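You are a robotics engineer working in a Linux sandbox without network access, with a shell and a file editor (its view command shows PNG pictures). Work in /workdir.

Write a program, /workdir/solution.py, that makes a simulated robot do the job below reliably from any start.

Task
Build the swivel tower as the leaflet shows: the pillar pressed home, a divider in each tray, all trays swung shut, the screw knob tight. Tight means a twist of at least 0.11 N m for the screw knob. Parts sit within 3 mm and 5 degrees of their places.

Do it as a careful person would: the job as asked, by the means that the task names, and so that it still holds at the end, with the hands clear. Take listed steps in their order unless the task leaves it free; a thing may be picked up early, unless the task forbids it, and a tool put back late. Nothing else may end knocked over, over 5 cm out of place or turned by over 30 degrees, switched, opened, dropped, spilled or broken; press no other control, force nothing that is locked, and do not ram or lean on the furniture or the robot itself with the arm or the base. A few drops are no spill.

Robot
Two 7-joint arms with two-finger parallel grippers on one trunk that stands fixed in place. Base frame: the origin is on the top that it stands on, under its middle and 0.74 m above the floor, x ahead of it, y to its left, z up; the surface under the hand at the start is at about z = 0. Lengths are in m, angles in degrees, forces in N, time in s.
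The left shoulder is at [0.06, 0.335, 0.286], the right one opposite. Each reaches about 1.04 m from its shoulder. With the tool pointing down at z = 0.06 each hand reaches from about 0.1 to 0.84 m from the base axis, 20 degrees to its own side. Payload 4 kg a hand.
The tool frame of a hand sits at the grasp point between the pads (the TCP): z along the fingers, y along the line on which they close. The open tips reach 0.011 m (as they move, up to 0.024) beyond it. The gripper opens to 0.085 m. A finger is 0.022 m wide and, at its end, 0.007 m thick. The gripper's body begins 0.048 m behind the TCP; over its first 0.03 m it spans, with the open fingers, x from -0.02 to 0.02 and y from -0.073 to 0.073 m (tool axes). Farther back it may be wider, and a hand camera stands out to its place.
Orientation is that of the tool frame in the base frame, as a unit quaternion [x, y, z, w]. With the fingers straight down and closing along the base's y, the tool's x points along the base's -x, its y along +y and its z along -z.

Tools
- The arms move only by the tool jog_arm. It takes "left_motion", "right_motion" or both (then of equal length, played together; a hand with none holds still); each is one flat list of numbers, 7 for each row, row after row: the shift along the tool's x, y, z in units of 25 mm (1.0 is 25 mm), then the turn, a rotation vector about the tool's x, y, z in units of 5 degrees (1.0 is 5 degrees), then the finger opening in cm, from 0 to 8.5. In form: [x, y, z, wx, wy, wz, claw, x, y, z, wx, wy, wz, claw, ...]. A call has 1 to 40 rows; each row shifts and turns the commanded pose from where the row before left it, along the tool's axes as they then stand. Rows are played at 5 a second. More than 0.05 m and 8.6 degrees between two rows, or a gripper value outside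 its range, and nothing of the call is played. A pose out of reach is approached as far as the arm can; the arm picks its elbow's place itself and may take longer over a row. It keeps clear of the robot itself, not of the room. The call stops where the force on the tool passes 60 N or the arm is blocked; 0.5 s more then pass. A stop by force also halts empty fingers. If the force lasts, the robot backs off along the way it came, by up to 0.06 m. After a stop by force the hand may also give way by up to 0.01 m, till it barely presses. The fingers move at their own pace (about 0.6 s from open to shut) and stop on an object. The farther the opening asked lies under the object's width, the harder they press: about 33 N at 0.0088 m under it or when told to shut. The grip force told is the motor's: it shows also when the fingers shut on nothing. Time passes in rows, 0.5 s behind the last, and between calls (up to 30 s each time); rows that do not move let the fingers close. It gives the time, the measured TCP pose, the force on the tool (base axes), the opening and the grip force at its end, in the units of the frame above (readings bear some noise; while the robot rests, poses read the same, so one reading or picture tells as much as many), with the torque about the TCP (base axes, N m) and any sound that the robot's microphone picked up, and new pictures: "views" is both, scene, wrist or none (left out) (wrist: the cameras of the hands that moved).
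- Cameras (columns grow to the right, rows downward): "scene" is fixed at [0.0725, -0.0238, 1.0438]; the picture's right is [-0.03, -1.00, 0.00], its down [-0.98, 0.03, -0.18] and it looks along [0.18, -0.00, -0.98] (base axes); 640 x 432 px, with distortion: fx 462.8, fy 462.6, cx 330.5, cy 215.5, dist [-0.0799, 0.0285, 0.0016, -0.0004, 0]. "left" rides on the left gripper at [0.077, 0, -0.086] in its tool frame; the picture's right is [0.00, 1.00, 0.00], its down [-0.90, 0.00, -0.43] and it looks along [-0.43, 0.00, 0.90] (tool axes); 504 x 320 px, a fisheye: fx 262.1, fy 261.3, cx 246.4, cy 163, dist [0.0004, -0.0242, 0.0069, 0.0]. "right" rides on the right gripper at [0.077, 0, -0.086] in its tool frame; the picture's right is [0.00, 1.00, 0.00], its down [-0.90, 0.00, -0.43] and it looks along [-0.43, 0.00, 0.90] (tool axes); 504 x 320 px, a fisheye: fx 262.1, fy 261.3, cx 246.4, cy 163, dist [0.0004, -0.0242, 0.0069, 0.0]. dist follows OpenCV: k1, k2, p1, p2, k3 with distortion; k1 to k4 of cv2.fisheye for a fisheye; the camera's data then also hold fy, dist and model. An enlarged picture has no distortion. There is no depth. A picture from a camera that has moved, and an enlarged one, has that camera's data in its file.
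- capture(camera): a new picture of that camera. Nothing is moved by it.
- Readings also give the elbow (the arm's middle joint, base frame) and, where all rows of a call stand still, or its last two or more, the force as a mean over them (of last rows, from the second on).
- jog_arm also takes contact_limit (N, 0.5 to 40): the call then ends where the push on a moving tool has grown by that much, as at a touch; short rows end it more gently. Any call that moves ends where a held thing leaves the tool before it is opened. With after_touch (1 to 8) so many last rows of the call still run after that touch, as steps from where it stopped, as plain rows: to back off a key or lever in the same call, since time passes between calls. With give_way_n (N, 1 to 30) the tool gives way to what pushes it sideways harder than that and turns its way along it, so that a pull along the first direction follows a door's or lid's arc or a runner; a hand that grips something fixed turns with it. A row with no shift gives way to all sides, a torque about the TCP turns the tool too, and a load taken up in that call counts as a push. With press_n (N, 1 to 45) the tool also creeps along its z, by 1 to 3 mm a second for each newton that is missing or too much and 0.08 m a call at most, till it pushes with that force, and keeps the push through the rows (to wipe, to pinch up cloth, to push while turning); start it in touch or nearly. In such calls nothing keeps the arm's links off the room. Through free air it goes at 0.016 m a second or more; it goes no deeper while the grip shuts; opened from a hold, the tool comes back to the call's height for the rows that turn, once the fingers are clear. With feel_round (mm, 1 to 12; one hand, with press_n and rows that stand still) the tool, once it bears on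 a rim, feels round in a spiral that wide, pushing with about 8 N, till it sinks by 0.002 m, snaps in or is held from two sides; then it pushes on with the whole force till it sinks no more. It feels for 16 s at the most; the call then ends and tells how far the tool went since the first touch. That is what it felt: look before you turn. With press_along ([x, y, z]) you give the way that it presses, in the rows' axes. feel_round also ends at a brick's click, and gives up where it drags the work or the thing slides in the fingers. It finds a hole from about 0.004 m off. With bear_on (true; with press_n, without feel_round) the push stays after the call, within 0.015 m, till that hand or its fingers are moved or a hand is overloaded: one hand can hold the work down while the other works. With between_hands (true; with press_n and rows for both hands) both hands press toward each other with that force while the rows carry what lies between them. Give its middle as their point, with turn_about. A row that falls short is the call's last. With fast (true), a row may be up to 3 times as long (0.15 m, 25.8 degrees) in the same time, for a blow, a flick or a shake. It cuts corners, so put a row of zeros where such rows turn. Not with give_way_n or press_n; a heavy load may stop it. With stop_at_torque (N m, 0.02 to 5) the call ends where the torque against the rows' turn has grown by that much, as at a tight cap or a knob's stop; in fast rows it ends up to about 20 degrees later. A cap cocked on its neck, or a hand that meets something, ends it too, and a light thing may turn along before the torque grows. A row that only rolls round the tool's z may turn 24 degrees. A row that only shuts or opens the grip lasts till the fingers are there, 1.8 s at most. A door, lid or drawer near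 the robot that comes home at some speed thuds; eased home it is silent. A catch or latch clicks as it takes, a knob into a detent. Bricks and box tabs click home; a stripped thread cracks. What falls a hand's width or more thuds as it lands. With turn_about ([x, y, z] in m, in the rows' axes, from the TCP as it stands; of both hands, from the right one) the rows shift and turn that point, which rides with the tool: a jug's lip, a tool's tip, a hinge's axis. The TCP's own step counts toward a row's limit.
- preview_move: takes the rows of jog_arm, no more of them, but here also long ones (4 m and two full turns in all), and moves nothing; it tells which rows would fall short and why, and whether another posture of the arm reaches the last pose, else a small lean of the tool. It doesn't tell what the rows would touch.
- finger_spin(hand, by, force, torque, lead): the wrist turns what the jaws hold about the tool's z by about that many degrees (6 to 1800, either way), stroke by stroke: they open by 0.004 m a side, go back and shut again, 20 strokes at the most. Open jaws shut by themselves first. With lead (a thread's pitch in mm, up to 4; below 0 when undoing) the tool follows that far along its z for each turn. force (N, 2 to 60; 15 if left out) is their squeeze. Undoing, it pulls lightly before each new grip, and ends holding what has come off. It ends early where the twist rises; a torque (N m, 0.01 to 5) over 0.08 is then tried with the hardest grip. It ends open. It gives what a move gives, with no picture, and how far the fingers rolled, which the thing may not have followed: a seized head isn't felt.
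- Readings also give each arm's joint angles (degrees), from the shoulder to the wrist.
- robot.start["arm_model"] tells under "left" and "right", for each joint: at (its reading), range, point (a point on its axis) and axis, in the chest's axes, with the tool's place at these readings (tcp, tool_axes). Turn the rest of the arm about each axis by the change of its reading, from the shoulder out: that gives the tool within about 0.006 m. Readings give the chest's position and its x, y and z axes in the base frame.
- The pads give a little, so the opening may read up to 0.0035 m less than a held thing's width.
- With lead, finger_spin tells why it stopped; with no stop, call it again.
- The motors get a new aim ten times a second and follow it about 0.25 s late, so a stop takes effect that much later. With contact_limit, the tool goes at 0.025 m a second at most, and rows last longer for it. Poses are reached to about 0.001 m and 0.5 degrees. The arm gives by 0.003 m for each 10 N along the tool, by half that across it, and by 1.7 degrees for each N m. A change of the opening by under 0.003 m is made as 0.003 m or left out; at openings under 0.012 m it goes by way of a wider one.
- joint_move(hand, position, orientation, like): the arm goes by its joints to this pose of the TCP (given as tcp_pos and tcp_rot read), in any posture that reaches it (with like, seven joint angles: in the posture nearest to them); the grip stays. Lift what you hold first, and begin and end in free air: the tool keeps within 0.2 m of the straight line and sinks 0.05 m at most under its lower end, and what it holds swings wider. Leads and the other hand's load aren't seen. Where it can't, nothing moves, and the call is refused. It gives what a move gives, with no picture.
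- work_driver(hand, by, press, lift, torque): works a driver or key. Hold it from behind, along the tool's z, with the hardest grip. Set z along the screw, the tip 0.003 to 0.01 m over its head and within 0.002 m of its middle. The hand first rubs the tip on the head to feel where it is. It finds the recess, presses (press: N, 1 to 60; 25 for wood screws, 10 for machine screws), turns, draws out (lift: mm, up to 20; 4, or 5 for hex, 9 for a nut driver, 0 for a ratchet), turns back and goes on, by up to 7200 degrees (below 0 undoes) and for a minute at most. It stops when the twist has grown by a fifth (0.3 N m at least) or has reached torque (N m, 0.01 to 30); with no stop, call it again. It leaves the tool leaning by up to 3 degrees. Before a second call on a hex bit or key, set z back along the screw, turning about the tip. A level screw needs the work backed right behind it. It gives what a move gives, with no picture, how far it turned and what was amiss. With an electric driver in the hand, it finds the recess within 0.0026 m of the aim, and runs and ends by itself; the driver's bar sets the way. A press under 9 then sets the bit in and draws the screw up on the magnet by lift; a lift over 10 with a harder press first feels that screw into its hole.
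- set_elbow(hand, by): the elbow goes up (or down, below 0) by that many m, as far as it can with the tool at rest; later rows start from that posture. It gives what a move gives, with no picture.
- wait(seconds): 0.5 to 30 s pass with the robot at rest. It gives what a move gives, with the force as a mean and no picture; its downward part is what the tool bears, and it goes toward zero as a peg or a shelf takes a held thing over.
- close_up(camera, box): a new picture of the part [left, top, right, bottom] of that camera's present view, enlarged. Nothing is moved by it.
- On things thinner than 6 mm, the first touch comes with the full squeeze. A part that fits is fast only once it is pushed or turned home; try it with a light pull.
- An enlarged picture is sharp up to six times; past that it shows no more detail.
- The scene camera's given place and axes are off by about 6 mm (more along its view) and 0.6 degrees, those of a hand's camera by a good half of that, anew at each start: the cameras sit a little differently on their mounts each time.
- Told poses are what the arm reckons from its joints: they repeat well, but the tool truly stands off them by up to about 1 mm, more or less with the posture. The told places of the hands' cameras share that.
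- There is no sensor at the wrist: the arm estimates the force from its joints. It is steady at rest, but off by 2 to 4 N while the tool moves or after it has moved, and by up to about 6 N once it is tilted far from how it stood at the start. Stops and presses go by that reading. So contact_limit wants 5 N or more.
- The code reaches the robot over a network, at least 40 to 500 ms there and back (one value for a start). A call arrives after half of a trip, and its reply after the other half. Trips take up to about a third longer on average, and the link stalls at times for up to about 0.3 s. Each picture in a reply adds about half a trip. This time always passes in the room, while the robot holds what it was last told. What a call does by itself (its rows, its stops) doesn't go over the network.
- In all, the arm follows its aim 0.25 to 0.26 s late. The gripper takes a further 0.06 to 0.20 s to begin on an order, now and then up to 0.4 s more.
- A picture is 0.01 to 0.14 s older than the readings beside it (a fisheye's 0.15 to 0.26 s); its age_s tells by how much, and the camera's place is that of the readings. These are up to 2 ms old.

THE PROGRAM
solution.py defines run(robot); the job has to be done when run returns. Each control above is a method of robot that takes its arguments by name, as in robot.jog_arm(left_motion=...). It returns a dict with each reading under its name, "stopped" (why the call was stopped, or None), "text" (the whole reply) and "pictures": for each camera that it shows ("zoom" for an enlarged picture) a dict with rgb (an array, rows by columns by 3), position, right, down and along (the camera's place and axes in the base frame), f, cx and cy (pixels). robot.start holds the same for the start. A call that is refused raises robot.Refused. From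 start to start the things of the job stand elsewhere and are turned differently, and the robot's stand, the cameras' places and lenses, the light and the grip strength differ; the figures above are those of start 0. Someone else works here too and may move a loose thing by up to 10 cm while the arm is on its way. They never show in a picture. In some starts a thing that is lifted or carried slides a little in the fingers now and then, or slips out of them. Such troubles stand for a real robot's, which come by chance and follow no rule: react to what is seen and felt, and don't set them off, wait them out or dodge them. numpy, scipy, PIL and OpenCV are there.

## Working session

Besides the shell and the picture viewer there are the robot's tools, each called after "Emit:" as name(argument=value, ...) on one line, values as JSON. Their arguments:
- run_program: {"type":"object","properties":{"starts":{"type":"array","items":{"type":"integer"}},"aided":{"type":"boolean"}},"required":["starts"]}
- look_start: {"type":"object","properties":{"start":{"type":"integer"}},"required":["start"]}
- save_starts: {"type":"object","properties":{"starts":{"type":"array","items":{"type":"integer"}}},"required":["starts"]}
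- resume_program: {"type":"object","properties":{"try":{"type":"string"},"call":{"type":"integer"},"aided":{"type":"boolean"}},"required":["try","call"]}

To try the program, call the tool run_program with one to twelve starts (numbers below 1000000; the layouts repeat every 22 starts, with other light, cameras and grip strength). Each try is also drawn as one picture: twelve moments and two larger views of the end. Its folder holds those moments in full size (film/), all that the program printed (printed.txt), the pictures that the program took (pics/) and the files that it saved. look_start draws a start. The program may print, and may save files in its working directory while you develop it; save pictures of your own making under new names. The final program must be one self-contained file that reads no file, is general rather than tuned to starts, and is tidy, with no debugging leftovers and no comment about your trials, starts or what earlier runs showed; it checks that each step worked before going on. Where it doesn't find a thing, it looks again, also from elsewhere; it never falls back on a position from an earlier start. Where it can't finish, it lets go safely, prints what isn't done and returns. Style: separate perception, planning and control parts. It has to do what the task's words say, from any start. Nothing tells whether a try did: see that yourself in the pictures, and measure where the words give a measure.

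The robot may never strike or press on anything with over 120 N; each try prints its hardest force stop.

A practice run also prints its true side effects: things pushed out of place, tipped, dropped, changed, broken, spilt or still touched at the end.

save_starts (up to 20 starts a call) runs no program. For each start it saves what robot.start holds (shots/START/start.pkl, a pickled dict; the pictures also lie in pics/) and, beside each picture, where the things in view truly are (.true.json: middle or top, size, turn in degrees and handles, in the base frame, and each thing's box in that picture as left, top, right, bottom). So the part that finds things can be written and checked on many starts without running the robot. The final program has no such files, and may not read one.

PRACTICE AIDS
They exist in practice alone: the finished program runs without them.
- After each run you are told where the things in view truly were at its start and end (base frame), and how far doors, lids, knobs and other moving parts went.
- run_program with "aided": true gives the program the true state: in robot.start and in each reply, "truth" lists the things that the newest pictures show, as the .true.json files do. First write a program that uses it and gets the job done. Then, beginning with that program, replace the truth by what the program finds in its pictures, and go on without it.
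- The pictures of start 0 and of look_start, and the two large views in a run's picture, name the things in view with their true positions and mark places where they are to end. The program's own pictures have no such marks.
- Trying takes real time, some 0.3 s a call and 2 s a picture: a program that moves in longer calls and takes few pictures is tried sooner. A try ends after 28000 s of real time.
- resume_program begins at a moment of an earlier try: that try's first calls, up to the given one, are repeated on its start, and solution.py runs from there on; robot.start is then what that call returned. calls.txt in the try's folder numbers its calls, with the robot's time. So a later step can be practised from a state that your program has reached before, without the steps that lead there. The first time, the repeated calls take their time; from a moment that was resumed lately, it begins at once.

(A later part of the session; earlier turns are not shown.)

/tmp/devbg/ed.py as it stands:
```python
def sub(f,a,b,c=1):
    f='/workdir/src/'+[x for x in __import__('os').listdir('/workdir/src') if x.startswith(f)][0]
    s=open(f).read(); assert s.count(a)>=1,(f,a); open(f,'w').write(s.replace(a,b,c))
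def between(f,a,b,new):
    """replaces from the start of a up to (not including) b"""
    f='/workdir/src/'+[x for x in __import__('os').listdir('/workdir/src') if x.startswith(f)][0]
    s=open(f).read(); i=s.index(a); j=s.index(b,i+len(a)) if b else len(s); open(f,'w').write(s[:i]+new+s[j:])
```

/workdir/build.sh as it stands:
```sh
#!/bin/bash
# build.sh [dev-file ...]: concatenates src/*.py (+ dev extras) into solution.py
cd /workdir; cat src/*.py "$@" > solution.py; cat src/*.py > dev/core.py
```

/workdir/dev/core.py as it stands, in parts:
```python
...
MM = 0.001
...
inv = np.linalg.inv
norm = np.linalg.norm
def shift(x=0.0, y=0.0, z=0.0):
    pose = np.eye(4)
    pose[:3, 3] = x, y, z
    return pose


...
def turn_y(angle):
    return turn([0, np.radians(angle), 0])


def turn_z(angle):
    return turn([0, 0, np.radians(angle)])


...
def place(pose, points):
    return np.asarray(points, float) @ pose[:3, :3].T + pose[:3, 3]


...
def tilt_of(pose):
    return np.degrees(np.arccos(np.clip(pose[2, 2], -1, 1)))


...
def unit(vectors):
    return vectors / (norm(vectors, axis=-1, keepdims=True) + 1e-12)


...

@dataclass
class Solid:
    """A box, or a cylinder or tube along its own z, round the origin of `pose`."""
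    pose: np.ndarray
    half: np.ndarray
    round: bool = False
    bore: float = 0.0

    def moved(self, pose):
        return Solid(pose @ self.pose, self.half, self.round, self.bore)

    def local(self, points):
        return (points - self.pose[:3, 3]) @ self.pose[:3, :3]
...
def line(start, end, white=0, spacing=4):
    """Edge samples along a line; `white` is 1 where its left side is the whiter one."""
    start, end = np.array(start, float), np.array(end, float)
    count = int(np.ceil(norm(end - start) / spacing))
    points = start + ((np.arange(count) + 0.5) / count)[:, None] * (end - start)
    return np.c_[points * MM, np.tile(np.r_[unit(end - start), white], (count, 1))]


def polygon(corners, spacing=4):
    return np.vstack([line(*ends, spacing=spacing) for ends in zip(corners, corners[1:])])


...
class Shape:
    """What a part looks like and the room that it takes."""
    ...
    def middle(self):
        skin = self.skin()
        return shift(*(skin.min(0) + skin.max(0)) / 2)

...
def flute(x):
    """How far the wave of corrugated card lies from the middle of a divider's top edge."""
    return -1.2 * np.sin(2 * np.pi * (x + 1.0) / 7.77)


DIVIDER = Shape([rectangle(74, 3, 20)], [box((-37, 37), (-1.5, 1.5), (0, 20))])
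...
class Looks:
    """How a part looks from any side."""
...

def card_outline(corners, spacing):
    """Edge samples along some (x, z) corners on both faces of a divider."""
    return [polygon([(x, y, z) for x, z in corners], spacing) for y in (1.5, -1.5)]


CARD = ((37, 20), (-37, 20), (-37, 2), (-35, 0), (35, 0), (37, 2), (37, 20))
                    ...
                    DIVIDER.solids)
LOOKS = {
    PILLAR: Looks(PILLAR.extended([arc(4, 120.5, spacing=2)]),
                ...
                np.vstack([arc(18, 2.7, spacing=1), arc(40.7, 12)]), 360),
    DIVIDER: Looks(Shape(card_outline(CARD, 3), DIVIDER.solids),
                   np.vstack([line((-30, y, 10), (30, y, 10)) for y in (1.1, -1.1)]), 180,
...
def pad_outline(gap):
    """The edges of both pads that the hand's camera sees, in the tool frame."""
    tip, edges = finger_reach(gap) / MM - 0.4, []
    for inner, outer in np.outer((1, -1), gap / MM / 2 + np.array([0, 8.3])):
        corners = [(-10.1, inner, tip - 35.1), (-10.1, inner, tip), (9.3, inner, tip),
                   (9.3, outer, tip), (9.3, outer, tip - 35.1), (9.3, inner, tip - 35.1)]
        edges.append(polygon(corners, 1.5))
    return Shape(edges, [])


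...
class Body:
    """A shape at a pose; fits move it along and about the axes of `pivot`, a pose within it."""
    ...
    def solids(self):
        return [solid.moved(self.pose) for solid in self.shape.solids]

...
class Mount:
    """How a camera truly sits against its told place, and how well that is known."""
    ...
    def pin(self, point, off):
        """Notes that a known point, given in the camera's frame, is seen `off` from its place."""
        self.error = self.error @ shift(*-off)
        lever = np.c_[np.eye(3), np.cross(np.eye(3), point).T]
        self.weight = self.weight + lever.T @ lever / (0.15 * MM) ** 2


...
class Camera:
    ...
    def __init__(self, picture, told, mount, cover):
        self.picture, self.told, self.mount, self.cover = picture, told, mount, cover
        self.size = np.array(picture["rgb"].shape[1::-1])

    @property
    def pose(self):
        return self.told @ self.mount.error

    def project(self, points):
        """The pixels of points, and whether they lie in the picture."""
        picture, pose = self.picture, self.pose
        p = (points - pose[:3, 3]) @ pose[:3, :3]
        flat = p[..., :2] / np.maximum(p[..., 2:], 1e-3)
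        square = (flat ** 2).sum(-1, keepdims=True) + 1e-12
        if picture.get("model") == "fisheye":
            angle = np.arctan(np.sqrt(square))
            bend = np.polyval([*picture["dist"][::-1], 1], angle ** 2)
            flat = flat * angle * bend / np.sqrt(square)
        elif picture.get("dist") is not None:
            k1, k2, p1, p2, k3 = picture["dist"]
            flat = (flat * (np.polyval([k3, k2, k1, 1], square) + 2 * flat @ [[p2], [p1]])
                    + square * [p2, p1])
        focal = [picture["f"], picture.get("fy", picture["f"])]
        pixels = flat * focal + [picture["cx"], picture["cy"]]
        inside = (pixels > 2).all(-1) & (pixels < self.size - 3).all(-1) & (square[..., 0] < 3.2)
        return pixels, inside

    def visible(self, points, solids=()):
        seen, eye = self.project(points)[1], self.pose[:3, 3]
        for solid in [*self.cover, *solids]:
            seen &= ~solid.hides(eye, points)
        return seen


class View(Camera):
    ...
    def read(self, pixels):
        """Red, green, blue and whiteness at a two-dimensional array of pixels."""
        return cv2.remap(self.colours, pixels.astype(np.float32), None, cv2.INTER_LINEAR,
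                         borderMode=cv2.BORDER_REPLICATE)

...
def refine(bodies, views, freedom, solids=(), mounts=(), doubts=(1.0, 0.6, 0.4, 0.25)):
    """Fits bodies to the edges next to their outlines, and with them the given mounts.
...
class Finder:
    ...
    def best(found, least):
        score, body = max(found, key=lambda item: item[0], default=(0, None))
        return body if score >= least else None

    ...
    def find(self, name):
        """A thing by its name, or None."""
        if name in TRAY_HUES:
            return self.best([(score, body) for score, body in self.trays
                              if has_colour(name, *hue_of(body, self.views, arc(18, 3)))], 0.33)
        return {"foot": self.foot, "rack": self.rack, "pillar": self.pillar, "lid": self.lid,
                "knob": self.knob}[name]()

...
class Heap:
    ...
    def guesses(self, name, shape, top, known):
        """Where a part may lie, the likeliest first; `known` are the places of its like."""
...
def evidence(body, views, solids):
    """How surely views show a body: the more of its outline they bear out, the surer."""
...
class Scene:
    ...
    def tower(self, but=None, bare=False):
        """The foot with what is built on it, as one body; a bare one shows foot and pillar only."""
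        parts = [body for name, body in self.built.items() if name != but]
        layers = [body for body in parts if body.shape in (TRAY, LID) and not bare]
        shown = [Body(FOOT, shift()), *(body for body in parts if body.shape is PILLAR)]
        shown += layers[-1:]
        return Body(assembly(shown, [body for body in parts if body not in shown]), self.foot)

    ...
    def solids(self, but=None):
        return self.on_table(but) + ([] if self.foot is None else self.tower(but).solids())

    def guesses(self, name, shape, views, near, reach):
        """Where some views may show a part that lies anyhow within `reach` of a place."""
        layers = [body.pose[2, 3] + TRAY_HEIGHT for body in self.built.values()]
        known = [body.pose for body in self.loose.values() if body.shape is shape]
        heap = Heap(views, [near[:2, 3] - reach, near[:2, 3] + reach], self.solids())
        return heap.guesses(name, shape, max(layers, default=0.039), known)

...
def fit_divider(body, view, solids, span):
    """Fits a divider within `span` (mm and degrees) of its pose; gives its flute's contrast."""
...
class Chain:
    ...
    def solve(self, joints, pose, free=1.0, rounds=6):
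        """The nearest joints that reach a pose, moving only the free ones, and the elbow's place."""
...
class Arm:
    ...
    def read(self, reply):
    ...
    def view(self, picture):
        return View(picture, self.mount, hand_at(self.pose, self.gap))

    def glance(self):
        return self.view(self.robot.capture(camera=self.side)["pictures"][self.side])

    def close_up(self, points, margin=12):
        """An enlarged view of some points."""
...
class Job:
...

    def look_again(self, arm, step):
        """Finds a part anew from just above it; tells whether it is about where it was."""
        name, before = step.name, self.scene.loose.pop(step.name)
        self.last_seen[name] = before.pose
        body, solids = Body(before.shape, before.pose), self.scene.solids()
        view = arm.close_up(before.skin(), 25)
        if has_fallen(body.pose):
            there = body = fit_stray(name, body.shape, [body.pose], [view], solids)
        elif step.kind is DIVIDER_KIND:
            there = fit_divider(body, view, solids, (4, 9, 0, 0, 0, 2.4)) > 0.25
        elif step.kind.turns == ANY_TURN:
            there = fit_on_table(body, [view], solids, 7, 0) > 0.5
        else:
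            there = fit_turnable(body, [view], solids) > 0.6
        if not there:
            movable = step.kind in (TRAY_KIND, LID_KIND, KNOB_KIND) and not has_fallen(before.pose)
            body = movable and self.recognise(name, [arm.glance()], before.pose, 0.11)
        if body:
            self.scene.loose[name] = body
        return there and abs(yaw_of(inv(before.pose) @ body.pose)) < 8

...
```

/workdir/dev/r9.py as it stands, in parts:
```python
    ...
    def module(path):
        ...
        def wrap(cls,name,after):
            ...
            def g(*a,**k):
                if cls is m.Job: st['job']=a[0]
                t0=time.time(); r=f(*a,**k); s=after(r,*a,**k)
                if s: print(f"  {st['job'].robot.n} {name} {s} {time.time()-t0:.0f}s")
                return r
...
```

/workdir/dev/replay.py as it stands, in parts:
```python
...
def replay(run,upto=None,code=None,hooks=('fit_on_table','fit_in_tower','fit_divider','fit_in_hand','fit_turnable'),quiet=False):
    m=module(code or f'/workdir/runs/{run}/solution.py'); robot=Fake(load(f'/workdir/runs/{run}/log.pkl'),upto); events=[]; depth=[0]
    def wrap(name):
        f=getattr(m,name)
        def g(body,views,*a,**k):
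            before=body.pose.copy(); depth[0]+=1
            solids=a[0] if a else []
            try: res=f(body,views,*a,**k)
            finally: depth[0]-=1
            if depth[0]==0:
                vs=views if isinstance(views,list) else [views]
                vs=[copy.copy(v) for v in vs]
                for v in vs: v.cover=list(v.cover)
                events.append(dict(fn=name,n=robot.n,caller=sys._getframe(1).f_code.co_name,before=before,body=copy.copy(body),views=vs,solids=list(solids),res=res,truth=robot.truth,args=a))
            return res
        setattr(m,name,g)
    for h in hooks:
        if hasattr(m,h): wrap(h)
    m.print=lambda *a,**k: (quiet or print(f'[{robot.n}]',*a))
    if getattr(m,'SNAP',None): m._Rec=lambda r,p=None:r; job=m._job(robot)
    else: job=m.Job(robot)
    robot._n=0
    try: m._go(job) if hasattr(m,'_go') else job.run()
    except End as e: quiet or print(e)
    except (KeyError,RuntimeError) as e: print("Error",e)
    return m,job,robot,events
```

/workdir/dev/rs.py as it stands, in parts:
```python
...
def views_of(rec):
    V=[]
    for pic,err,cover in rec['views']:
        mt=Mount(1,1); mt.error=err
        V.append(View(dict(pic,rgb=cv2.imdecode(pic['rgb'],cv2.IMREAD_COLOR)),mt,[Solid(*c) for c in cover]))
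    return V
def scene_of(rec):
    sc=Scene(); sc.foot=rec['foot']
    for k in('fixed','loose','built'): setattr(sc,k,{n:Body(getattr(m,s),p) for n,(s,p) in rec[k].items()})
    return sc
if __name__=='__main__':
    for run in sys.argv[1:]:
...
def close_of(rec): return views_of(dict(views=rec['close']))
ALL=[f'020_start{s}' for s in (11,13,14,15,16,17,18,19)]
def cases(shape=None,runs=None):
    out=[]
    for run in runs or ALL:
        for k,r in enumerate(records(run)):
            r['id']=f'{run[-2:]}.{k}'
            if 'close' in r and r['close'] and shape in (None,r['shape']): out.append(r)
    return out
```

View /workdir/dev/v.png

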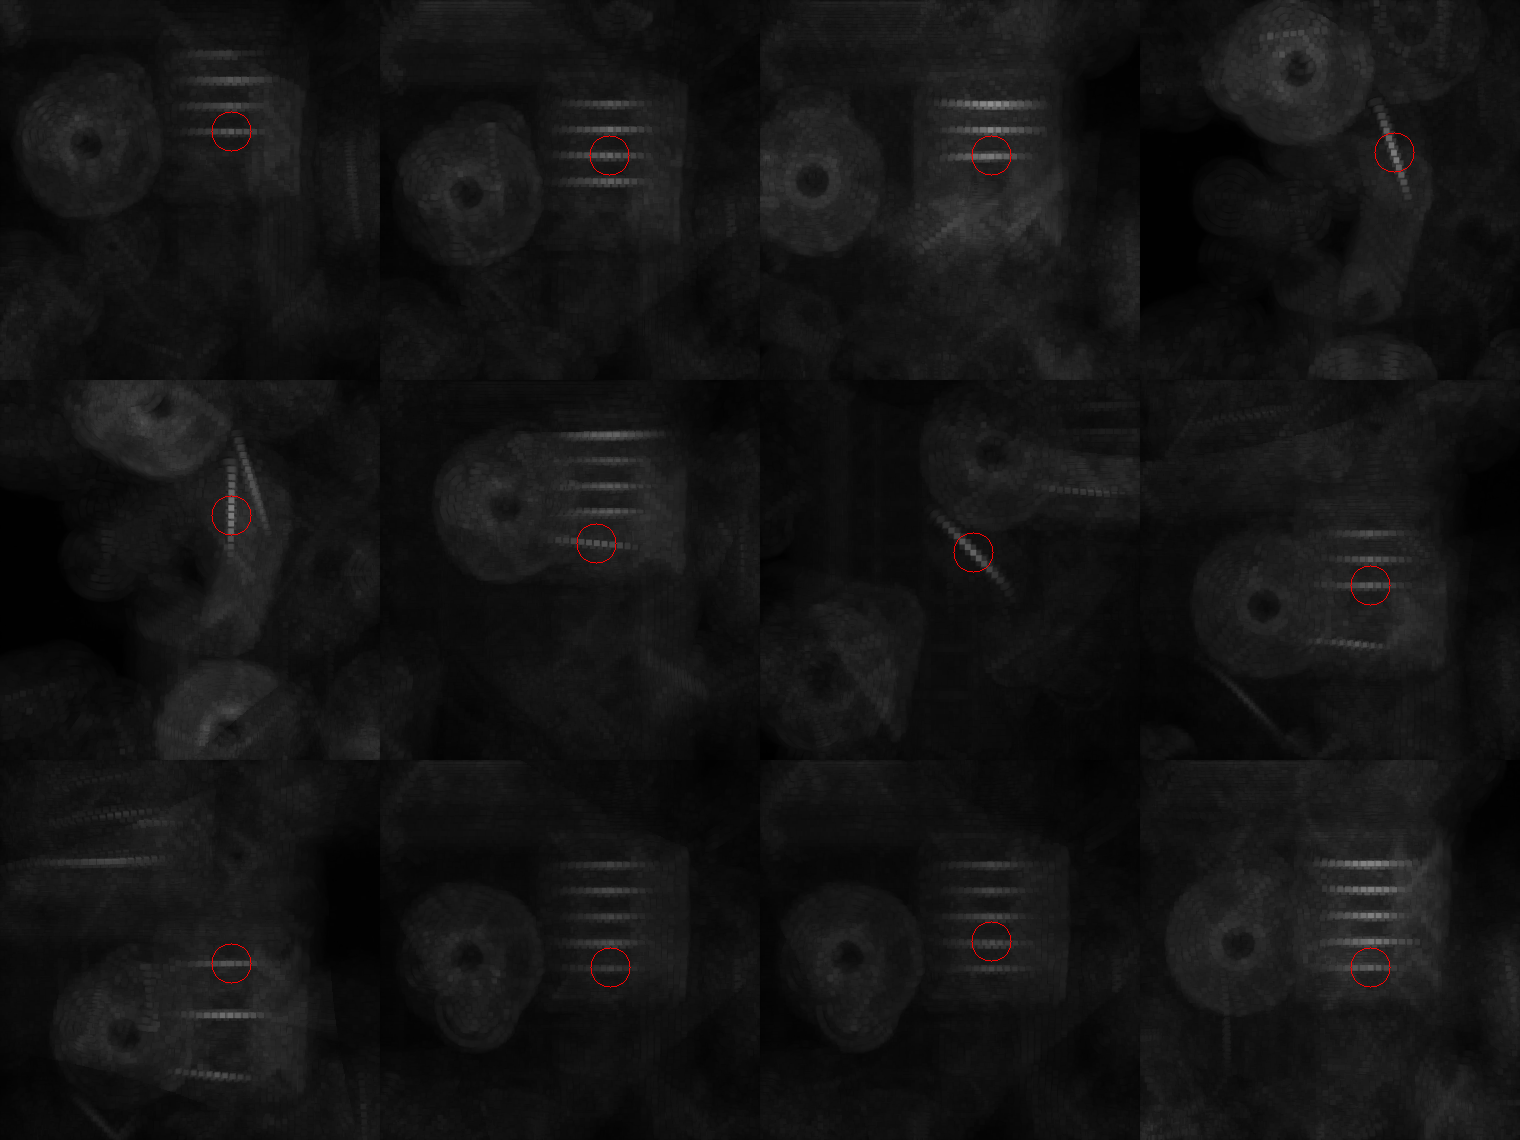

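```bash
cd /workdir/dev; cat >> rs.py <<'E'
def miss(r,pose):
    sh=getattr(m,r['shape']); t=r['target']; e=((pose@sh.middle())[:3,3]-t['centre'])/MM
    return e,tilt_of(pose)
def label(r,pose):
    sh=getattr(m,r['shape']); c=(pose@sh.middle())[:3,3]
    t=min(r['truth']+[r['target']],key=lambda t:norm(c-t['centre'])); e=(c-t['centre'])/MM
    return ('*' if t is r['target'] or t==r['target'] else '+') if norm(e)<8 else '-'
E
cat > rs4.py <<'E'
from rs import *
C=cases('DIVIDER')
for r in C[int(sys.argv[1])::2]:
    t=r['target']; V=close_of(r); sc=scene_of(r); t0=time.time()
    G=sc.guesses(r['name'],DIVIDER,V,shift(*t['centre']),0.09); so=sc.solids()
    L=''.join(label(r,b.pose) for b in G); k=L.find('*')
    print(r['id'],t['centre'][2],t['tilt'],L,k>=0 and (miss(r,G[k].pose)[0].round(1),round(miss(r,G[k].pose)[1]),round(evidence(G[k],V,so),1)),round(evidence(G[L.find('-')],V,so),1),f'{time.time()-t0:.0f}s',flush=True)
E
export OMP_NUM_THREADS=1; (python3 rs4.py 0 > /tmp/a.txt & python3 rs4.py 1 > /tmp/b.txt; wait); sort /tmp/a.txt /tmp/b.txt
```

```text
11.0 0.017 90 ********-------------------------------------- (array([-0.4, -0.5,  4.7]), 88, np.float64(3.6)) 1.0 10s
11.1 0.018 0 ---*+-------------- (array([-1.8, -2.1, -2.2]), 14, np.float64(0.6)) 1.4 4s
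11.2 0.018 0 -+--+--**-+---------------- (array([-1.2,  1.6,  3.1]), 22, np.float64(1.0)) 2.8 8s
11.3 0.002 90 ********+*+++---------------------------- (array([-0.5, -0.2,  4.7]), 84, np.float64(4.1)) 0.9 5s
13.1 0.004 102 **********---------------------------------- (array([-1.2,  1.5,  2.8]), 78, np.float64(5.5)) 2.8 10s
13.2 0.004 104 *********+++++**++-------------------------- (array([0.3, 1.6, 3.8]), 99, np.float64(6.2)) 2.1 7s
13.3 0.018 0 -*---------*--------------------- (array([-0.6,  1.8,  4.6]), 3, np.float64(3.7)) 4.3 9s
13.4 0.01 0 --***----*-***------------------------ (array([ 2.5, -0.2,  0.9]), 8, np.float64(1.7)) 2.2 5s
13.5 0.025 0 -+++*------**-+----*-*--------------------- (array([-0.9,  0.2,  7.3]), 19, np.float64(1.9)) 4.2 10s
14.0 0.024 0 --+--+----+----------------------------------- False 3.6 6s
14.1 0.01 0 -**-***----------------------*-------- (array([4.2, 1.7, 3. ]), 13, np.float64(1.7)) 5.4 10s
14.2 0.018 0 -*-+----------+---------------- (array([ 5.9,  0.8, -1.9]), 14, np.float64(1.9)) 3.9 4s
14.3 0.002 90 ***********------------------------------ (array([ 0.2, -0.1,  5. ]), 93, np.float64(8.0)) 0.6 9s
14.4 0.018 0 ---------------------- False 3.1 4s
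15.0 0.018 0 --------*-------*----------*--*------------- (array([-1.1,  5.6, -1. ]), 40, np.float64(1.0)) 2.4 11s
15.1 0.018 0 -----------+-----------+*-------------------- (array([3.6, 1.9, 2.9]), 15, np.float64(0.8)) 3.7 5s
15.2 0.002 90 **********--*-------------------------------- (array([0.5, 0.5, 2.3]), 88, np.float64(3.5)) 2.3 11s
15.3 0.002 90 *-**-******-*-*------------------------------ (array([-0.4,  0.1,  1.9]), 91, np.float64(2.6)) 2.4 4s
15.4 0.018 98 ***********+-------------------------------- (array([0.9, 0.8, 5.4]), 93, np.float64(3.6)) 0.2 9s
16.0 0.018 0 -------------------------- False 3.3 4s
16.1 0.002 90 **-**-***---*--------------------- (array([0.3, 0.5, 4.7]), 87, np.float64(3.9)) 2.8 6s
16.2 0.024 0 ----+---*-------------- (array([-2.7, -6.4,  0.1]), 27, np.float64(-0.2)) 3.1 4s
16.3 0.01 0 ---------------------------------------- False 3.0 8s
16.4 0.024 0 ----------------------------- False 2.4 4s
17.1 0.018 18 --**------*------------- (array([-0.4,  0.7,  5.1]), 24, np.float64(2.4)) 3.2 8s
17.2 0.002 90 **********------------------------------- (array([ 1.6, -0.2,  2.9]), 91, np.float64(5.0)) 3.6 6s
17.3 0.01 17 ++++++++++-------------------------- False 1.3 5s
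17.4 0.012 3 +++++++++++**-++---+-*-+--------*------ (array([ 6.6, -0.8, -2. ]), 2, np.float64(2.4)) 1.4 10s
17.5 0.024 0 ---------++------------ False 3.7 4s
18.0 0.002 90 *******-------------------------------- (array([-0.8, -0.7,  5.9]), 78, np.float64(4.4)) 1.9 10s
18.1 0.018 18 ------**-------------------------- (array([-0.7,  1. ,  3.4]), 27, np.float64(0.7)) 2.7 6s
18.2 0.01 0 ++++++++--------------------------------- False 1.8 8s
18.3 0.021 98 ************-------------+-------------------- (array([0.1, 0.1, 2.9]), 97, np.float64(4.7)) 1.0 6s
18.4 0.024 0 ++--+-+-----+---------------*------------ (array([ 5.8, -2.5,  3.9]), 17, np.float64(-1.3)) 3.0 7s
19.0 0.01 0 -------------------*------------------------ (array([6.9, 1. , 2.4]), 7, np.float64(-0.7)) 2.1 6s
19.1 0.018 0 --*----------------------------------------- (array([ 2.4,  1.2, -2.9]), 15, np.float64(1.8)) 3.0 9s
19.2 0.018 0 ------+-----+--*-----+---+*----*-------------- (array([-1. ,  1.1, -1.6]), 12, np.float64(1.5)) 3.1 6s
19.3 0.018 0 -------------++*+-------------------------- (array([-2.1, -1.8, -1.4]), 12, np.float64(0.6)) 2.8 7s
19.4 0.018 18 -----++-+-------------------*--------- (array([ 1.4, -5.6, -1.9]), 20, np.float64(-1.0)) 2.8 8s
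```

```bash
cd /workdir/dev; cat > rs5.py <<'E'
from rs import *
def table_height(V,c,solids,reach=0.08):
    g=np.arange(-reach,reach,0.0007); best=[]
    for h in np.arange(-8,12.1,1):
        pts=np.dstack([*np.meshgrid(c[0]+g,c[1]+g),np.full((len(g),len(g)),h*MM)]); I=[];ok=True
        for v in V:
            px,ins=v.project(pts); a=np.log(v.read(px)[...,:3].mean(2)+15); a=cv2.GaussianBlur(a,(0,0),1)-cv2.GaussianBlur(a,(0,0),3); I.append(np.clip(a,-0.02,0.02))
            ok=ok&(v.visible(pts[::4,::4],solids))
        ok=cv2.erode(cv2.resize(ok.astype(np.uint8),pts.shape[1::-1],interpolation=0),np.ones((11,11)))>0
        best.append((sum((a*b)[ok].mean() for a,b in itertools.combinations(I,2)),h))
    k=int(np.argmax([b[0] for b in best])); return best[k][1]
for run in ALL:
    L=[]
    for r in cases('DIVIDER',[run]):
        V=close_of(r); sc=scene_of(r); W=views_of(r)
        L.append((table_height(V,r['target']['centre'],sc.solids()),table_height(W,r['target']['centre'],sc.solids(),0.12)))
    print(run,[tuple(int(x) for x in l) for l in L],flush=True)
E
OMP_NUM_THREADS=1 python3 rs5.py
```

```text
020_start11 [(7, 2), (6, 3), (9, 3), (6, 2)]
020_start13 [(5, 0), (5, 1), (5, 0), (3, -1), (4, -1)]
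020_start14 [(5, 0), (4, 0), (6, 1), (6, 0), (4, 0)]
020_start15 [(3, 3), (6, 1), (5, -1), (5, 1), (5, 0)]
020_start16 [(3, 3), (5, 0), (4, 1), (4, 0), (4, 0)]
020_start17 [(5, 0), (6, 3), (5, -1), (6, 3), (6, 2)]
020_start18 [(6, 0), (5, -1), (5, 1), (5, 1), (5, 0)]
020_start19 [(8, 6), (8, 3), (8, 5), (9, 4), (8, 5)]
```

```bash
cd /workdir; cat > dev/exp_pix.py <<'E'


def _go(job):
    for arm in job.arms.values():
        wide = arm.glance(); L = []
        for box in ([170, 40, 330, 200], [60, 60, 200, 200], [300, 20, 400, 120], [200, 160, 300, 260]):
            z = arm.view(job.robot.close_up(camera=arm.side, box=box)["pictures"]["zoom"]); p = z.picture
            u, v = np.meshgrid(np.arange(z.size[0]), np.arange(z.size[1]))
            rays = np.dstack([(u - p["cx"]) / p["f"], (v - p["cy"]) / p.get("fy", p["f"]), 1 + 0 * u]) * 0.3
            px = wide.project(place(z.pose, rays))[0]
            a = wide.read(px)[..., :3].mean(2); b = cv2.GaussianBlur(z.colours[..., :3].mean(2), (0, 0), 3)
            w = np.eye(2, 3, dtype=np.float32); cc, w = cv2.findTransformECC(b, a, w, cv2.MOTION_TRANSLATION)
            s = wide.picture["f"] / p["f"]
            L.append(f"{w[0, 2] * s:.2f},{w[1, 2] * s:.2f} cc{cc:.2f} c{p['cx']},{p['cy']} {z.size}")
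        print(arm.side, wide.picture["cx"], wide.picture["cy"], L)
E
./build.sh dev/rec.py dev/exp_pix.py
```

```text
(no output)
```

Emit:
run_program(starts=[0,19], aided=true)

```text
start 0: the program ran to its end; ended at 4 s after 10 calls; force stops 0; side effects: none; picture: runs/021_start0/film.png
truly, at the start (base frame, m): tower foot middle [0.259, -0.058, 0.076], turned 17.0 degrees; blue round tray middle [0.276, -0.271, 0.012], turned -22.0 degrees; white divider middle [0.48, -0.233, 0.018], turned 0.0 degrees; green round tray middle [0.207, 0.213, 0.012], turned -80.0 degrees; white divider middle [0.48, -0.259, 0.018], turned 0.0 degrees; yellow round tray middle [0.396, -0.148, 0.012], turned -1.0 degrees; white divider middle [0.48, -0.285, 0.018], turned 0.0 degrees; orange round tray middle [0.266, 0.096, 0.012], turned -78.0 degrees; white divider middle [0.48, -0.311, 0.018], turned 0.0 degrees; red round tray middle [0.449, 0.125, 0.012], turned 102.0 degrees; white divider middle [0.48, -0.337, 0.018], turned 0.0 degrees; tower lid middle [0.419, -0.006, 0.012], turned -77.0 degrees; white pillar middle [0.475, -0.13, 0.068], turned -90.0 degrees; screw knob middle [0.379, -0.297, 0.011], turned 85.0 degrees; leaflet middle [0.639, -0.09, 0.133], turned -90.0 degrees; jute twine reel middle [0.395, 0.215, 0.022], turned -90.0 degrees
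truly, at the end (base frame, m): tower foot middle [0.259, -0.058, 0.076], turned 17.0 degrees; blue round tray middle [0.276, -0.271, 0.012], turned -22.0 degrees; white divider middle [0.48, -0.233, 0.018], turned 0.0 degrees; green round tray middle [0.207, 0.213, 0.012], turned -80.0 degrees; white divider middle [0.48, -0.259, 0.018], turned 0.0 degrees; yellow round tray middle [0.396, -0.148, 0.012], turned -1.0 degrees; white divider middle [0.48, -0.285, 0.018], turned 0.0 degrees; orange round tray middle [0.266, 0.096, 0.012], turned -78.0 degrees; white divider middle [0.48, -0.311, 0.018], turned 0.0 degrees; red round tray middle [0.449, 0.125, 0.012], turned 102.0 degrees; white divider middle [0.48, -0.337, 0.018], turned 0.0 degrees; tower lid middle [0.419, -0.006, 0.012], turned -77.0 degrees; white pillar middle [0.475, -0.13, 0.068], turned -90.0 degrees; screw knob middle [0.379, -0.297, 0.011], turned 85.0 degrees; leaflet middle [0.639, -0.09, 0.133], turned -90.0 degrees; jute twine reel middle [0.395, 0.215, 0.022], turned -90.0 degrees
left 246.4 163.0 ['-0.29,-0.54 cc0.99 c239.6,392.5 [504 504]', '-0.42,-0.71 cc0.99 c623.6,366.5 [504 504]', '-0.31,-0.91 cc0.99 c-190.0,652.1 [504 504]', '-0.40,-0.41 cc0.99 c233.0,14.2 [504 504]']
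right 246.4 163.0 ['-0.59,-0.33 cc0.98 c239.6,392.5 [504 504]', '-0.63,-0.57 cc1.00 c623.6,366.5 [504 504]', '-0.71,-0.24 cc0.99 c-190.0,652.1 [504 504]', '-0.53,-0.59 cc0.97 c233.0,14.2 [504 504]']

start 19: the program ran to its end; ended at 3 s after 10 calls; force stops 0; side effects: none; picture: runs/021_start19/film.png
truly, at the start (base frame, m): tower foot middle [0.296, 0.211, 0.076], turned -177.0 degrees; blue round tray middle [0.143, 0.047, 0.012], turned 134.0 degrees; white divider middle [0.48, 0.067, 0.018], turned 0.0 degrees; green round tray middle [0.282, 0.53, 0.012], turned -86.0 degrees; white divider middle [0.48, 0.041, 0.018], turned 0.0 degrees; yellow round tray middle [0.319, 0.041, 0.012], turned -104.0 degrees; white divider middle [0.48, 0.015, 0.018], turned 0.0 degrees; orange round tray middle [0.213, 0.361, 0.012], turned -89.0 degrees; white divider middle [0.48, -0.011, 0.018], turned 0.0 degrees; red round tray middle [0.47, 0.414, 0.012], turned 169.0 degrees; white divider middle [0.48, -0.037, 0.018], turned 0.0 degrees; tower lid middle [0.436, 0.257, 0.012], turned -91.0 degrees; white pillar middle [0.475, 0.17, 0.068], turned -90.0 degrees; screw knob middle [0.599, -0.067, 0.011], turned 85.0 degrees; jute twine reel middle [0.395, 0.515, 0.022], turned -90.0 degrees; big cardboard bundle middle [0.465, 0.77, 0.018], turned -90.0 degrees
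truly, at the end (base frame, m): tower foot middle [0.296, 0.211, 0.076], turned -177.0 degrees; blue round tray middle [0.143, 0.047, 0.012], turned 134.0 degrees; white divider middle [0.48, 0.067, 0.018], turned 0.0 degrees; green round tray middle [0.282, 0.53, 0.012], turned -86.0 degrees; white divider middle [0.48, 0.041, 0.018], turned 0.0 degrees; yellow round tray middle [0.319, 0.041, 0.012], turned -104.0 degrees; white divider middle [0.48, 0.015, 0.018], turned 0.0 degrees; orange round tray middle [0.213, 0.361, 0.012], turned -89.0 degrees; white divider middle [0.48, -0.011, 0.018], turned 0.0 degrees; red round tray middle [0.47, 0.414, 0.012], turned 169.0 degrees; white divider middle [0.48, -0.037, 0.018], turned 0.0 degrees; tower lid middle [0.436, 0.257, 0.012], turned -91.0 degrees; white pillar middle [0.475, 0.17, 0.068], turned -90.0 degrees; screw knob middle [0.599, -0.067, 0.011], turned 85.0 degrees; jute twine reel middle [0.395, 0.515, 0.022], turned -90.0 degrees; big cardboard bundle middle [0.465, 0.77, 0.018], turned -90.0 degrees
left 246.4 163.0 ['0.02,-0.34 cc0.99 c239.6,392.5 [504 504]', '-0.11,-0.69 cc0.99 c623.6,366.5 [504 504]', '-0.21,-0.77 cc1.00 c-190.0,652.1 [504 504]', '-0.39,-0.68 cc1.00 c233.0,14.2 [504 504]']
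right 246.4 163.0 ['-0.55,-0.42 cc0.98 c239.6,392.5 [504 504]', '-0.63,-0.57 cc0.99 c623.6,366.5 [504 504]', '-0.66,-0.67 cc0.99 c-190.0,652.1 [504 504]', '-0.54,-0.85 cc0.99 c233.0,14.2 [504 504]']
```

```bash
cd /workdir/dev; rm -rf src_before_strays; cp -r ../src src_before_strays; cat ed.py; cat > /tmp/e1.py <<'E'
from ed import *
sub('30','''        pixels = flat * focal + [picture["cx"], picture["cy"]]
''','''        pixels = flat * focal + self.centre
''')
sub('30','''        self.size = np.array(picture["rgb"].shape[1::-1])
''','''        self.size = np.array(picture["rgb"].shape[1::-1])
        self.fisheye = picture.get("model") == "fisheye"    # its centre counts from a pixel's corner
        self.centre = np.array([picture["cx"], picture["cy"]]) - 0.5 * self.fisheye
''')
sub('30','''        if picture.get("model") == "fisheye":
            angle''','''        if self.fisheye:
            angle''')
sub('30','''        elif picture.get("dist") is not None:
            k1, k2, p1, p2, k3 = picture["dist"]
            flat = (flat * (np.polyval([k3, k2, k1, 1], square) + 2 * flat @ [[p2], [p1]])
                    + square * [p2, p1])
''','')
E
grep -n '"scene"' ../src/*; PYTHONPATH=. python3 /tmp/e1.py; cd ..; ./build.sh; cd dev; cat > rs6.py <<'E'
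from rs import *; import copy
exec(open('rs5.py').read().split('for run')[0])
for run in ALL[int(sys.argv[1])::2]:
    L=[]
    for r in cases(None,[run])[:5]:
        V=close_of(r); sc=scene_of(r); mt=Mount(3.5*MM,0.35); mt.pin(np.array([0,0.032,0.11]),np.zeros(3)); mt.error=V[0].mount.error
        for v in V: v.mount=mt
        a=table_height(V,r['target']['centre'],sc.solids()); t0=time.time()
        B=[Body(b.shape,b.pose) for b in [sc.tower(),*sc.fixed.values(),*sc.loose.values()] if b.shape is not DIVIDER]
        refine(B,V,(2,2,0,0,0,2),mounts=[mt],doubts=(2,1.2,0.7,0.4)); dt=time.time()-t0
        L.append((a,table_height(V,r['target']['centre'],sc.solids())))
    print(run,[tuple(int(x) for x in l) for l in L],f'{dt:.1f}s',flush=True)
E
export OMP_NUM_THREADS=1; (python3 rs6.py 0 > /tmp/a.txt & python3 rs6.py 1 > /tmp/b.txt; wait); sort /tmp/a.txt /tmp/b.txt
```

```text
def sub(f,a,b,c=1):
    f='/workdir/src/'+[x for x in __import__('os').listdir('/workdir/src') if x.startswith(f)][0]
    s=open(f).read(); assert s.count(a)>=1,(f,a); open(f,'w').write(s.replace(a,b,c))
def between(f,a,b,new):
    """replaces from the start of a up to (not including) b"""
    f='/workdir/src/'+[x for x in __import__('os').listdir('/workdir/src') if x.startswith(f)][0]
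    s=open(f).read(); i=s.index(a); j=s.index(b,i+len(a)) if b else len(s); open(f,'w').write(s[:i]+new+s[j:])
020_start11 [(7, 1), (6, 2), (9, 2), (6, 1)] 0.9s
020_start13 [(5, 0), (5, 1), (5, 2), (5, 1), (3, 1)] 1.0s
020_start14 [(5, 0), (4, 0), (6, 2), (6, 0), (4, 1)] 1.3s
020_start15 [(3, 1), (6, 0), (5, 1), (5, 1), (5, 1)] 0.9s
020_start16 [(3, 0), (5, 1), (4, 1), (4, 0), (4, 0)] 0.9s
020_start17 [(5, 1), (5, 0), (6, 1), (5, 2), (6, 1)] 0.4s
020_start18 [(6, 2), (5, 1), (5, 1), (5, 1), (5, 0)] 0.8s
020_start19 [(8, 0), (8, 1), (8, 1), (9, 1), (8, 1)] 0.3s
```

```bash
cd /workdir/dev; cat > /tmp/e2.py <<'E'
from ed import *
sub('20','''def polygon(corners, spacing=4):
    return np.vstack([line(*ends, spacing=spacing) for ends in zip(corners, corners[1:])])
''','''def polygon(corners, white=0, spacing=4):
    return np.vstack([line(*ends, white, spacing) for ends in zip(corners, corners[1:])])
''')
sub('20','edges.append(polygon(corners, 1.5))','edges.append(polygon(corners, spacing=1.5))')
between('20','def card_outline','LOOKS = {','''@dataclass
class Face:
    """The outline of that white face of a divider which is turned toward the eye."""
    inset: float = 0

    def samples(self, eye):
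        side = np.copysign(1, eye[1])
        corners = (37, 20), (-37, 20), (-37, 2), (-35, 0), (35, 0), (37, 2), (37, 20)
        return polygon([(x, 1.5 * side, z) for x, z in corners], -side, 2)


''')
sub('20','''Looks(Shape(card_outline(CARD, 3), DIVIDER.solids),''','''Looks(Shape([], DIVIDER.solids, [Face()]),''')
sub('20','''    """The outline of that white face of a divider which is turned toward the eye."""
    inset: float = 0

''','''    """The outline of that white face of a divider which is turned toward the eye."""

''')
sub('20','''@dataclass
class Face:''','''class Face:''')
E
PYTHONPATH=. python3 /tmp/e2.py; cd ..; ./build.sh; cd dev; cat > st.py <<'E'
from rs import *
def recalibrate(views, bodies):
    mt=Mount(3.5*MM,0.35); mt.pin(np.array([0,0.032,0.11]),np.zeros(3)); mt.error=views[0].mount.error
    for v in views: v.mount=mt
    refine([Body(b.shape,b.pose) for b in bodies if b.shape is not DIVIDER],views,(2,2,0,0,0,2),mounts=[mt],doubts=(2,1.2,0.7,0.4))
def setup(r,key='close'):
    V=views_of(dict(views=r[key])); sc=scene_of(r); recalibrate(V,[sc.tower(),*sc.fixed.values(),*sc.loose.values()]); return V,sc

def flute_peaks(views, region, height):
    x, y = (np.arange(*span, MM) for span in np.transpose(region))
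    points = np.dstack([*np.meshgrid(x, y), np.full((len(y), len(x)), height)])
    shades = [np.log(view.read(view.project(points)[0])[..., :3].mean(2) + 15) for view in views]
    along, kernel, yaws = np.arange(-37, 38), np.zeros((75, 75)), np.arange(0, 180, 2.5)
    kernel[38], kernel[36] = flute(along), -flute(along)
    scores = []
    for yaw in yaws:
        turned = cv2.warpAffine(kernel, cv2.getRotationMatrix2D((37, 37), -yaw, 1), (75, 75))
        scores.append(sum(cv2.dilate(cv2.filter2D(shade, -1, turned - turned.mean()), np.ones((7, 7))) for shade in shades))
    best = np.max(scores, 0)
    tops = np.argwhere(best == cv2.dilate(best, np.ones((9, 9))))
    out=[]
    for row, column in tops[np.argsort(-best[tuple(tops.T)])]:
        yaw=yaws[np.argmax([s[row,column] for s in scores])]
        pose = shift(x[column], y[row], height - 20 * MM) @ turn_z(yaw)
        if all((abs(place(inv(o),pose[:3,3])[:2]) > (0.06,0.005)).any() for _,o in out): out.append((best[row,column],pose))
        if len(out)==10: break
    return out
def crossing(eyes, points):
    rays = unit(points - eyes); across = np.eye(3) - rays[:, :, None] * rays[:, None]
    return np.linalg.solve(across.sum(0), np.einsum("nij,nj->i", across, eyes))
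def locate(pose, views, solids):
    F=[]
    for v in views:
        b=Body(DIVIDER,pose); c=fit_divider(b,v,solids,(14,6,0,0,0,4)); F.append((c,v.pose[:3,3],place(b.pose,[(-0.037,0,0.02),(0.037,0,0.02)])))
    cs=[round(float(f[0]),2) for f in F]
    F=[f for f in F if f[0]>0.15]
    if len(F)<2: return None,cs
    eyes=np.array([f[1] for f in F]); ends=np.array([f[2] for f in F])
    a,b=(crossing(eyes,ends[:,k]) for k in (0,1)); d=b-a
    return shift(*(a+b)/2)@turn_z(np.degrees(np.arctan2(d[1],d[0])))@turn_y(-np.degrees(np.arcsin(d[2]/norm(d))))@shift(z=-0.02),cs+[round(norm(d)*1000,1)]
if __name__=='__main__':
  for r in cases('DIVIDER')[int(sys.argv[1])::2]:
    t=r['target']
    if t['tilt']>50: continue
    V,sc=setup(r); c=np.array(t['centre'][:2]); t0=time.time()
    P=flute_peaks(V,[c-0.12,c+0.12],0.027); t1=time.time()
    L=[]
    for s,p in P:
        q,cs=locate(p,V,sc.solids()); l=label(r,q) if q is not None else '0'
        L.append(f"{l}{s:.0f}"+(f"{cs}{miss(r,q)[0].round(1).tolist()}t{tilt_of(q):.0f}" if l=='*' else f"{cs}" if l=='-' else f"({max(cs)})" if l=='0' else ''))
    print(r['id'],t['centre'][2],t['tilt'],*[l.replace(' ','') for l in L],f'{t1-t0:.0f}+{time.time()-t1:.0f}s',flush=True)
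E
export OMP_NUM_THREADS=1; (python3 st.py 0 > /tmp/a.txt & python3 st.py 1 > /tmp/b.txt; wait); sort /tmp/a.txt /tmp/b.txt | sed 's/np.float64//g'
```

```text
11.1 0.018 0 *165[0.55,0.49,0.54,(73.7)][-0.2,-0.2,0.7]t0 *165[0.55,0.49,0.55,(73.7)][-0.2,-0.3,0.7]t0 +164 +164 +163 +163 +148 -46[0.17,0.24,0.22,(73.8)] 031(0.15) 031(0.15) 1+6s
11.2 0.018 0 +154 +154 +147 *143[0.55,0.51,0.55,(73.7)][0.2,0.0,0.5]t0 *143[0.55,0.5,0.55,(73.7)][0.3,0.0,0.6]t0 +143 +143 -43[0.19,0.2,0.19,(73.5)] 030(0.16) -30[0.1,0.16,0.17,(79.4)] 1+8s
13.3 0.018 0 *170[0.58,0.57,0.57,(73.8)][-0.1,1.2,-0.2]t0 +148 +148 +141 +141 -45[0.16,0.24,0.19,(73.6)] 031(0.14) 030(0.17) 030(0.15) 030(0.16) 1+4s
13.4 0.01 0 *103[0.47,0.49,0.53,(74.5)][1.1,5.3,4.3]t0 -36[0.16,0.18,0.18,(78.1)] 024(0.23) -24[0.0,0.25,0.17,(74.9)] 022(0.11) 021(0.13) 020(0.11) 020(0.18) 020(0.1) 020(0.12) 1+4s
13.5 0.025 0 *150[0.57,0.58,0.57,(72.4)][-0.4,0.3,-0.1]t0 +99 033(0.0) 028(0.14) 026(0.14) 025(0.13) 022(0.1) 021(0.0) 020(0.09) 020(0.1) 1+5s
14.0 0.024 0 +152 +152 +149 *122[0.56,0.54,0.52,(72.7)][0.3,-0.1,-0.2]t0 -55[0.0,0.46,0.36,(84.0)] -55[0.0,0.3,0.36,(73.6)] -49[0.22,0.21,0.21,(74.8)] -49[0.22,0.21,0.21,(75.0)] 033(0.18) 031(0.13) 1+5s
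14.1 0.01 0 *110[0.51,0.5,0.49,(75.4)][-0.1,0.2,-0.1]t0 029(0.16) -29[0.0,0.21,0.19,(87.3)] -29[0.2,0.17,0.12,(69.1)] 028(0.11) 024(0.1) 021(0.11) 021(0.14) 021(0.09) 020(0.11) 1+5s
14.2 0.018 0 +165 *160[0.54,0.57,0.55,(73.7)][0.0,-0.3,0.2]t0 +157 +117 -74[0.27,0.27,0.26,(73.9)] -48[0.21,0.24,0.18,(74.1)] -43[0.18,0.22,0.21,(73.5)] 029(0.14) 029(0.13) 029(0.18) 1+5s
14.4 0.018 0 +163 *147[0.54,0.55,0.54,(73.7)][-0.1,0.0,0.7]t0 *147[0.54,0.55,0.54,(73.7)][-0.1,0.0,0.7]t0 -40[0.18,0.22,0.18,(73.7)] 028(0.13) 028(0.12) -27[0.18,0.2,0.14,(73.8)] -27[0.18,0.2,0.15,(73.4)] -27[0.16,0.18,0.21,(73.8)] -27[0.13,0.18,0.21,(73.9)] 1+5s
15.0 0.018 0 +162 +162 +161 +154 +154 *154[0.54,0.47,0.52,(73.8)][1.2,1.2,0.1]t0 *154[0.54,0.47,0.52,(73.8)][1.3,1.2,0.2]t0 +53 -46[0.16,0.22,0.23,(75.3)] -46[0.16,0.22,0.23,(75.2)] 1+6s
15.1 0.018 0 +165 +165 +162 +162 +149 +149 *147[0.53,0.47,0.52,(73.8)][0.7,1.3,-0.1]t0 *147[0.53,0.47,0.52,(73.8)][0.6,1.3,0.1]t0 045(0.32) 045(0.32) 1+6s
16.0 0.018 0 +184 +184 +180 +180 *140[0.57,0.59,0.58,(73.7)][0.2,0.4,0.2]t0 +93 +92 -36[0.2,0.22,0.19,(73.7)] -34[0.2,0.24,0.12,(73.6)] -31[0.11,0.19,0.17,(72.7)] 1+4s
16.2 0.024 0 +180 +180 +173 +137 *109[0.57,0.59,0.58,(72.6)][0.9,0.0,0.3]t0 -51[0.2,0.19,0.18,(73.7)] -31[0.21,0.3,0.28,(74.0)] 031(0.15) -30[0.13,0.28,0.17,(73.4)] -30[0.13,0.28,0.18,(73.7)] 1+4s
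16.3 0.01 0 -100[0.52,0.5,0.51,(73.2)] 033(0.17) 031(0.17) 030(0.16) 029(0.15) 028(0.17) 024(0.12) 023(0.11) 022(0.13) -22[0.14,0.17,0.15,(72.8)] 1+5s
16.4 0.024 0 -132[0.53,0.58,0.53,(70.4)] +117 +80 029(0.15) 029(0.15) 029(0.13) 028(0.15) 027(0.15) 027(0.0) 027(0.0) 1+4s
17.1 0.018 18 +169 +169 +157 *144[0.57,0.56,0.52,(73.9)][0.2,3.7,-0.2]t0 *144[0.57,0.56,0.52,(73.9)][0.2,3.7,-0.2]t0 +131 +131 048(0.55) 048(0.54) -38[0.18,0.18,0.16,(74.0)] 1+4s
17.3 0.01 17 *109[0.48,0.52,0.51,(75.3)][-2.8,1.4,0.5]t0 027(0.13) 026(0.11) 023(0.13) 023(0.11) 022(0.09) 022(0.09) 022(0.1) 022(0.11) 022(0.1) 1+6s
17.4 0.012 3 +97 *95[0.49,0.51,0.54,(74.9)][1.6,-0.6,0.3]t1 +70 -70[0.43,0.35,0.38,(74.9)] 027(0.11) 026(0.15) 024(0.12) 022(0.17) 021(0.15) 019(0.1) 1+6s
17.5 0.024 0 +117 +117 *116[0.54,0.54,0.54,(72.6)][0.8,-0.8,0.1]t0 031(0.17) 030(0.0) 027(0.13) 027(0.11) 027(0.0) 027(0.12) 027(0.16) 1+5s
18.1 0.018 18 +165 +163 +163 *153[0.55,0.53,0.5,(73.8)][0.4,4.2,0.0]t0 *153[0.55,0.54,0.51,(73.8)][0.3,4.3,0.2]t0 +102 -33[0.34,0.31,0.0,(73.9)] 033(0.14) -33[0.2,0.17,0.12,(73.9)] 030(0.14) 1+6s
18.2 0.01 0 *111[0.5,0.49,0.51,(75.4)][0.0,-0.1,-0.1]t0 035(0.15) 034(0.17) -32[0.14,0.2,0.22,(76.0)] 032(0.15) 031(0.14) 028(0.14) 027(0.14) 027(0.12) -26[0.16,0.08,0.15,(73.2)] 1+6s
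18.4 0.024 0 +133 +133 *131[0.58,0.56,0.55,(72.7)][0.1,0.4,0.0]t0 032(0.17) -31[0.16,0.21,0.21,(74.0)] 029(0.12) 029(0.14) 029(0.28) 028(0.12) 028(0.13) 1+6s
19.0 0.01 0 *129[0.45,0.44,0.45,(75.4)][1.3,-0.1,-0.1]t0 +80 +44 +44 021(0.1) 021(0.0) 021(0.1) 020(0.1) 019(0.0) 019(0.1) 1+4s
19.1 0.018 0 +144 +144 *141[0.45,0.38,0.46,(73.9)][1.6,0.1,-0.5]t0 *141[0.45,0.38,0.47,(73.9)][1.6,0.2,-0.5]t0 +132 +132 +118 -94[0.32,0.41,0.4,(73.6)] 038(0.14) 027(0.12) 1+7s
19.2 0.018 0 +145 -145[0.45,0.41,0.49,(75.2)] +135 +122 *119[0.46,0.39,0.48,(73.9)][0.8,-0.5,-0.4]t0 *119[0.46,0.39,0.48,(73.9)][0.8,-0.5,-0.3]t0 051(0.48) -46[0.0,0.16,0.43,(75.0)] -36[0.17,0.16,0.16,(73.6)] 030(0.15) 1+6s
19.3 0.018 0 +148 +148 +131 +116 +116 *114[0.46,0.39,0.47,(73.8)][1.6,-0.6,-0.2]t0 *114[0.46,0.39,0.47,(73.8)][1.6,-0.6,-0.3]t0 -33[0.17,0.16,0.14,(73.8)] 029(0.15) 027(0.13) 1+7s
19.4 0.018 18 +140 +140 +133 *131[0.36,0.45,0.43,(73.8)][0.8,3.2,-0.3]t0 +116 -40[0.18,0.2,0.18,(73.8)] 033(0.14) 033(0.14) 029(0.15) 027(0.12) 1+7s
```

```bash
cd /workdir/dev; ls ../runs | tr '\n' ' '; cat > hv.py <<'E'
"""collects hover views of rack dividers"""
from replay import *
out=[]
for run in sys.argv[1:]:
    try: m,job,robot,ev=replay(run,quiet=True,hooks=('fit_divider',))
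    except Exception as e: print(run,'ERR',repr(e)[:80]); continue
    n=0
    for e in ev:
        if e['caller']=='look_again' and e['res']>0.25:
            v=e['views'][0]; n+=1
            out.append(dict(run=run,n=e['n'],pose=e['body'].pose,views=[(dict(v.picture,rgb=cv2.imencode('.png',v.picture['rgb'])[1]),v.mount.error,[(s.pose,s.half,s.round,s.bore) for s in v.cover])],
                truth=[t for t in e['truth'] if t['name']=='white divider']))
    print(run,n,flush=True)
pickle.dump(out,open('data/res_hover.pkl','wb'))
E
sed -i 's/    robot._n=0/    robot._n=0; robot._save=lambda *a:None/' replay.py; cd /tmp; cd /workdir/dev; timeout 550 python3 hv.py $(ls ../runs | grep -E '^01[67]_' | head -9)
```

```text
002_start0 003_start0 004_start0 005_start0 006_start0 007_start0 008_start1 008_start10 008_start2 008_start3 008_start4 008_start5 008_start6 008_start7 008_start8 008_start9 009_start0 009_start12 009_start2 009_start5 010_start0 010_start12 010_start2 010_start5 011_start0 012_start0 013_start0 014_start0 015_start0 016_start0 017_start1 017_start10 017_start3 017_start4 017_start6 017_start7 017_start8 017_start9 018_start0 018_start11 018_start13 018_start14 019_start0 019_start10 019_start12 019_start3 020_start11 020_start13 020_start14 020_start15 020_start16 020_start17 020_start18 020_start19 021_start0 021_start19 016_start0 0Traceback (most recent call last):
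  File "/workdir/dev/hv.py", line 11, in <module>
    out.append(dict(run=run,n=e['n'],pose=e['body'].pose,views=[(dict(v.picture,rgb=cv2.imencode('.png',v.picture['rgb'])[1]),v.mount.error,[(s.pose,s.half,s.round,s.bore) for s in v.cover])],
                                                                                                                                                                    ^^^^^^
AttributeError: 'Solid' object has no attribute 'bore'
```

```bash
cd /workdir/dev; sed -i "s/s.round,s.bore)/s.round,getattr(s,'bore',0))/" hv.py; timeout 570 python3 hv.py $(ls ../runs | grep -E '^017_' | head -8)
```

```text
017_start1 5
Error no divider finder yet
017_start10 3
017_start3 5
017_start4 5
017_start6 0
017_start7 4
017_start8 5
017_start9 2
```

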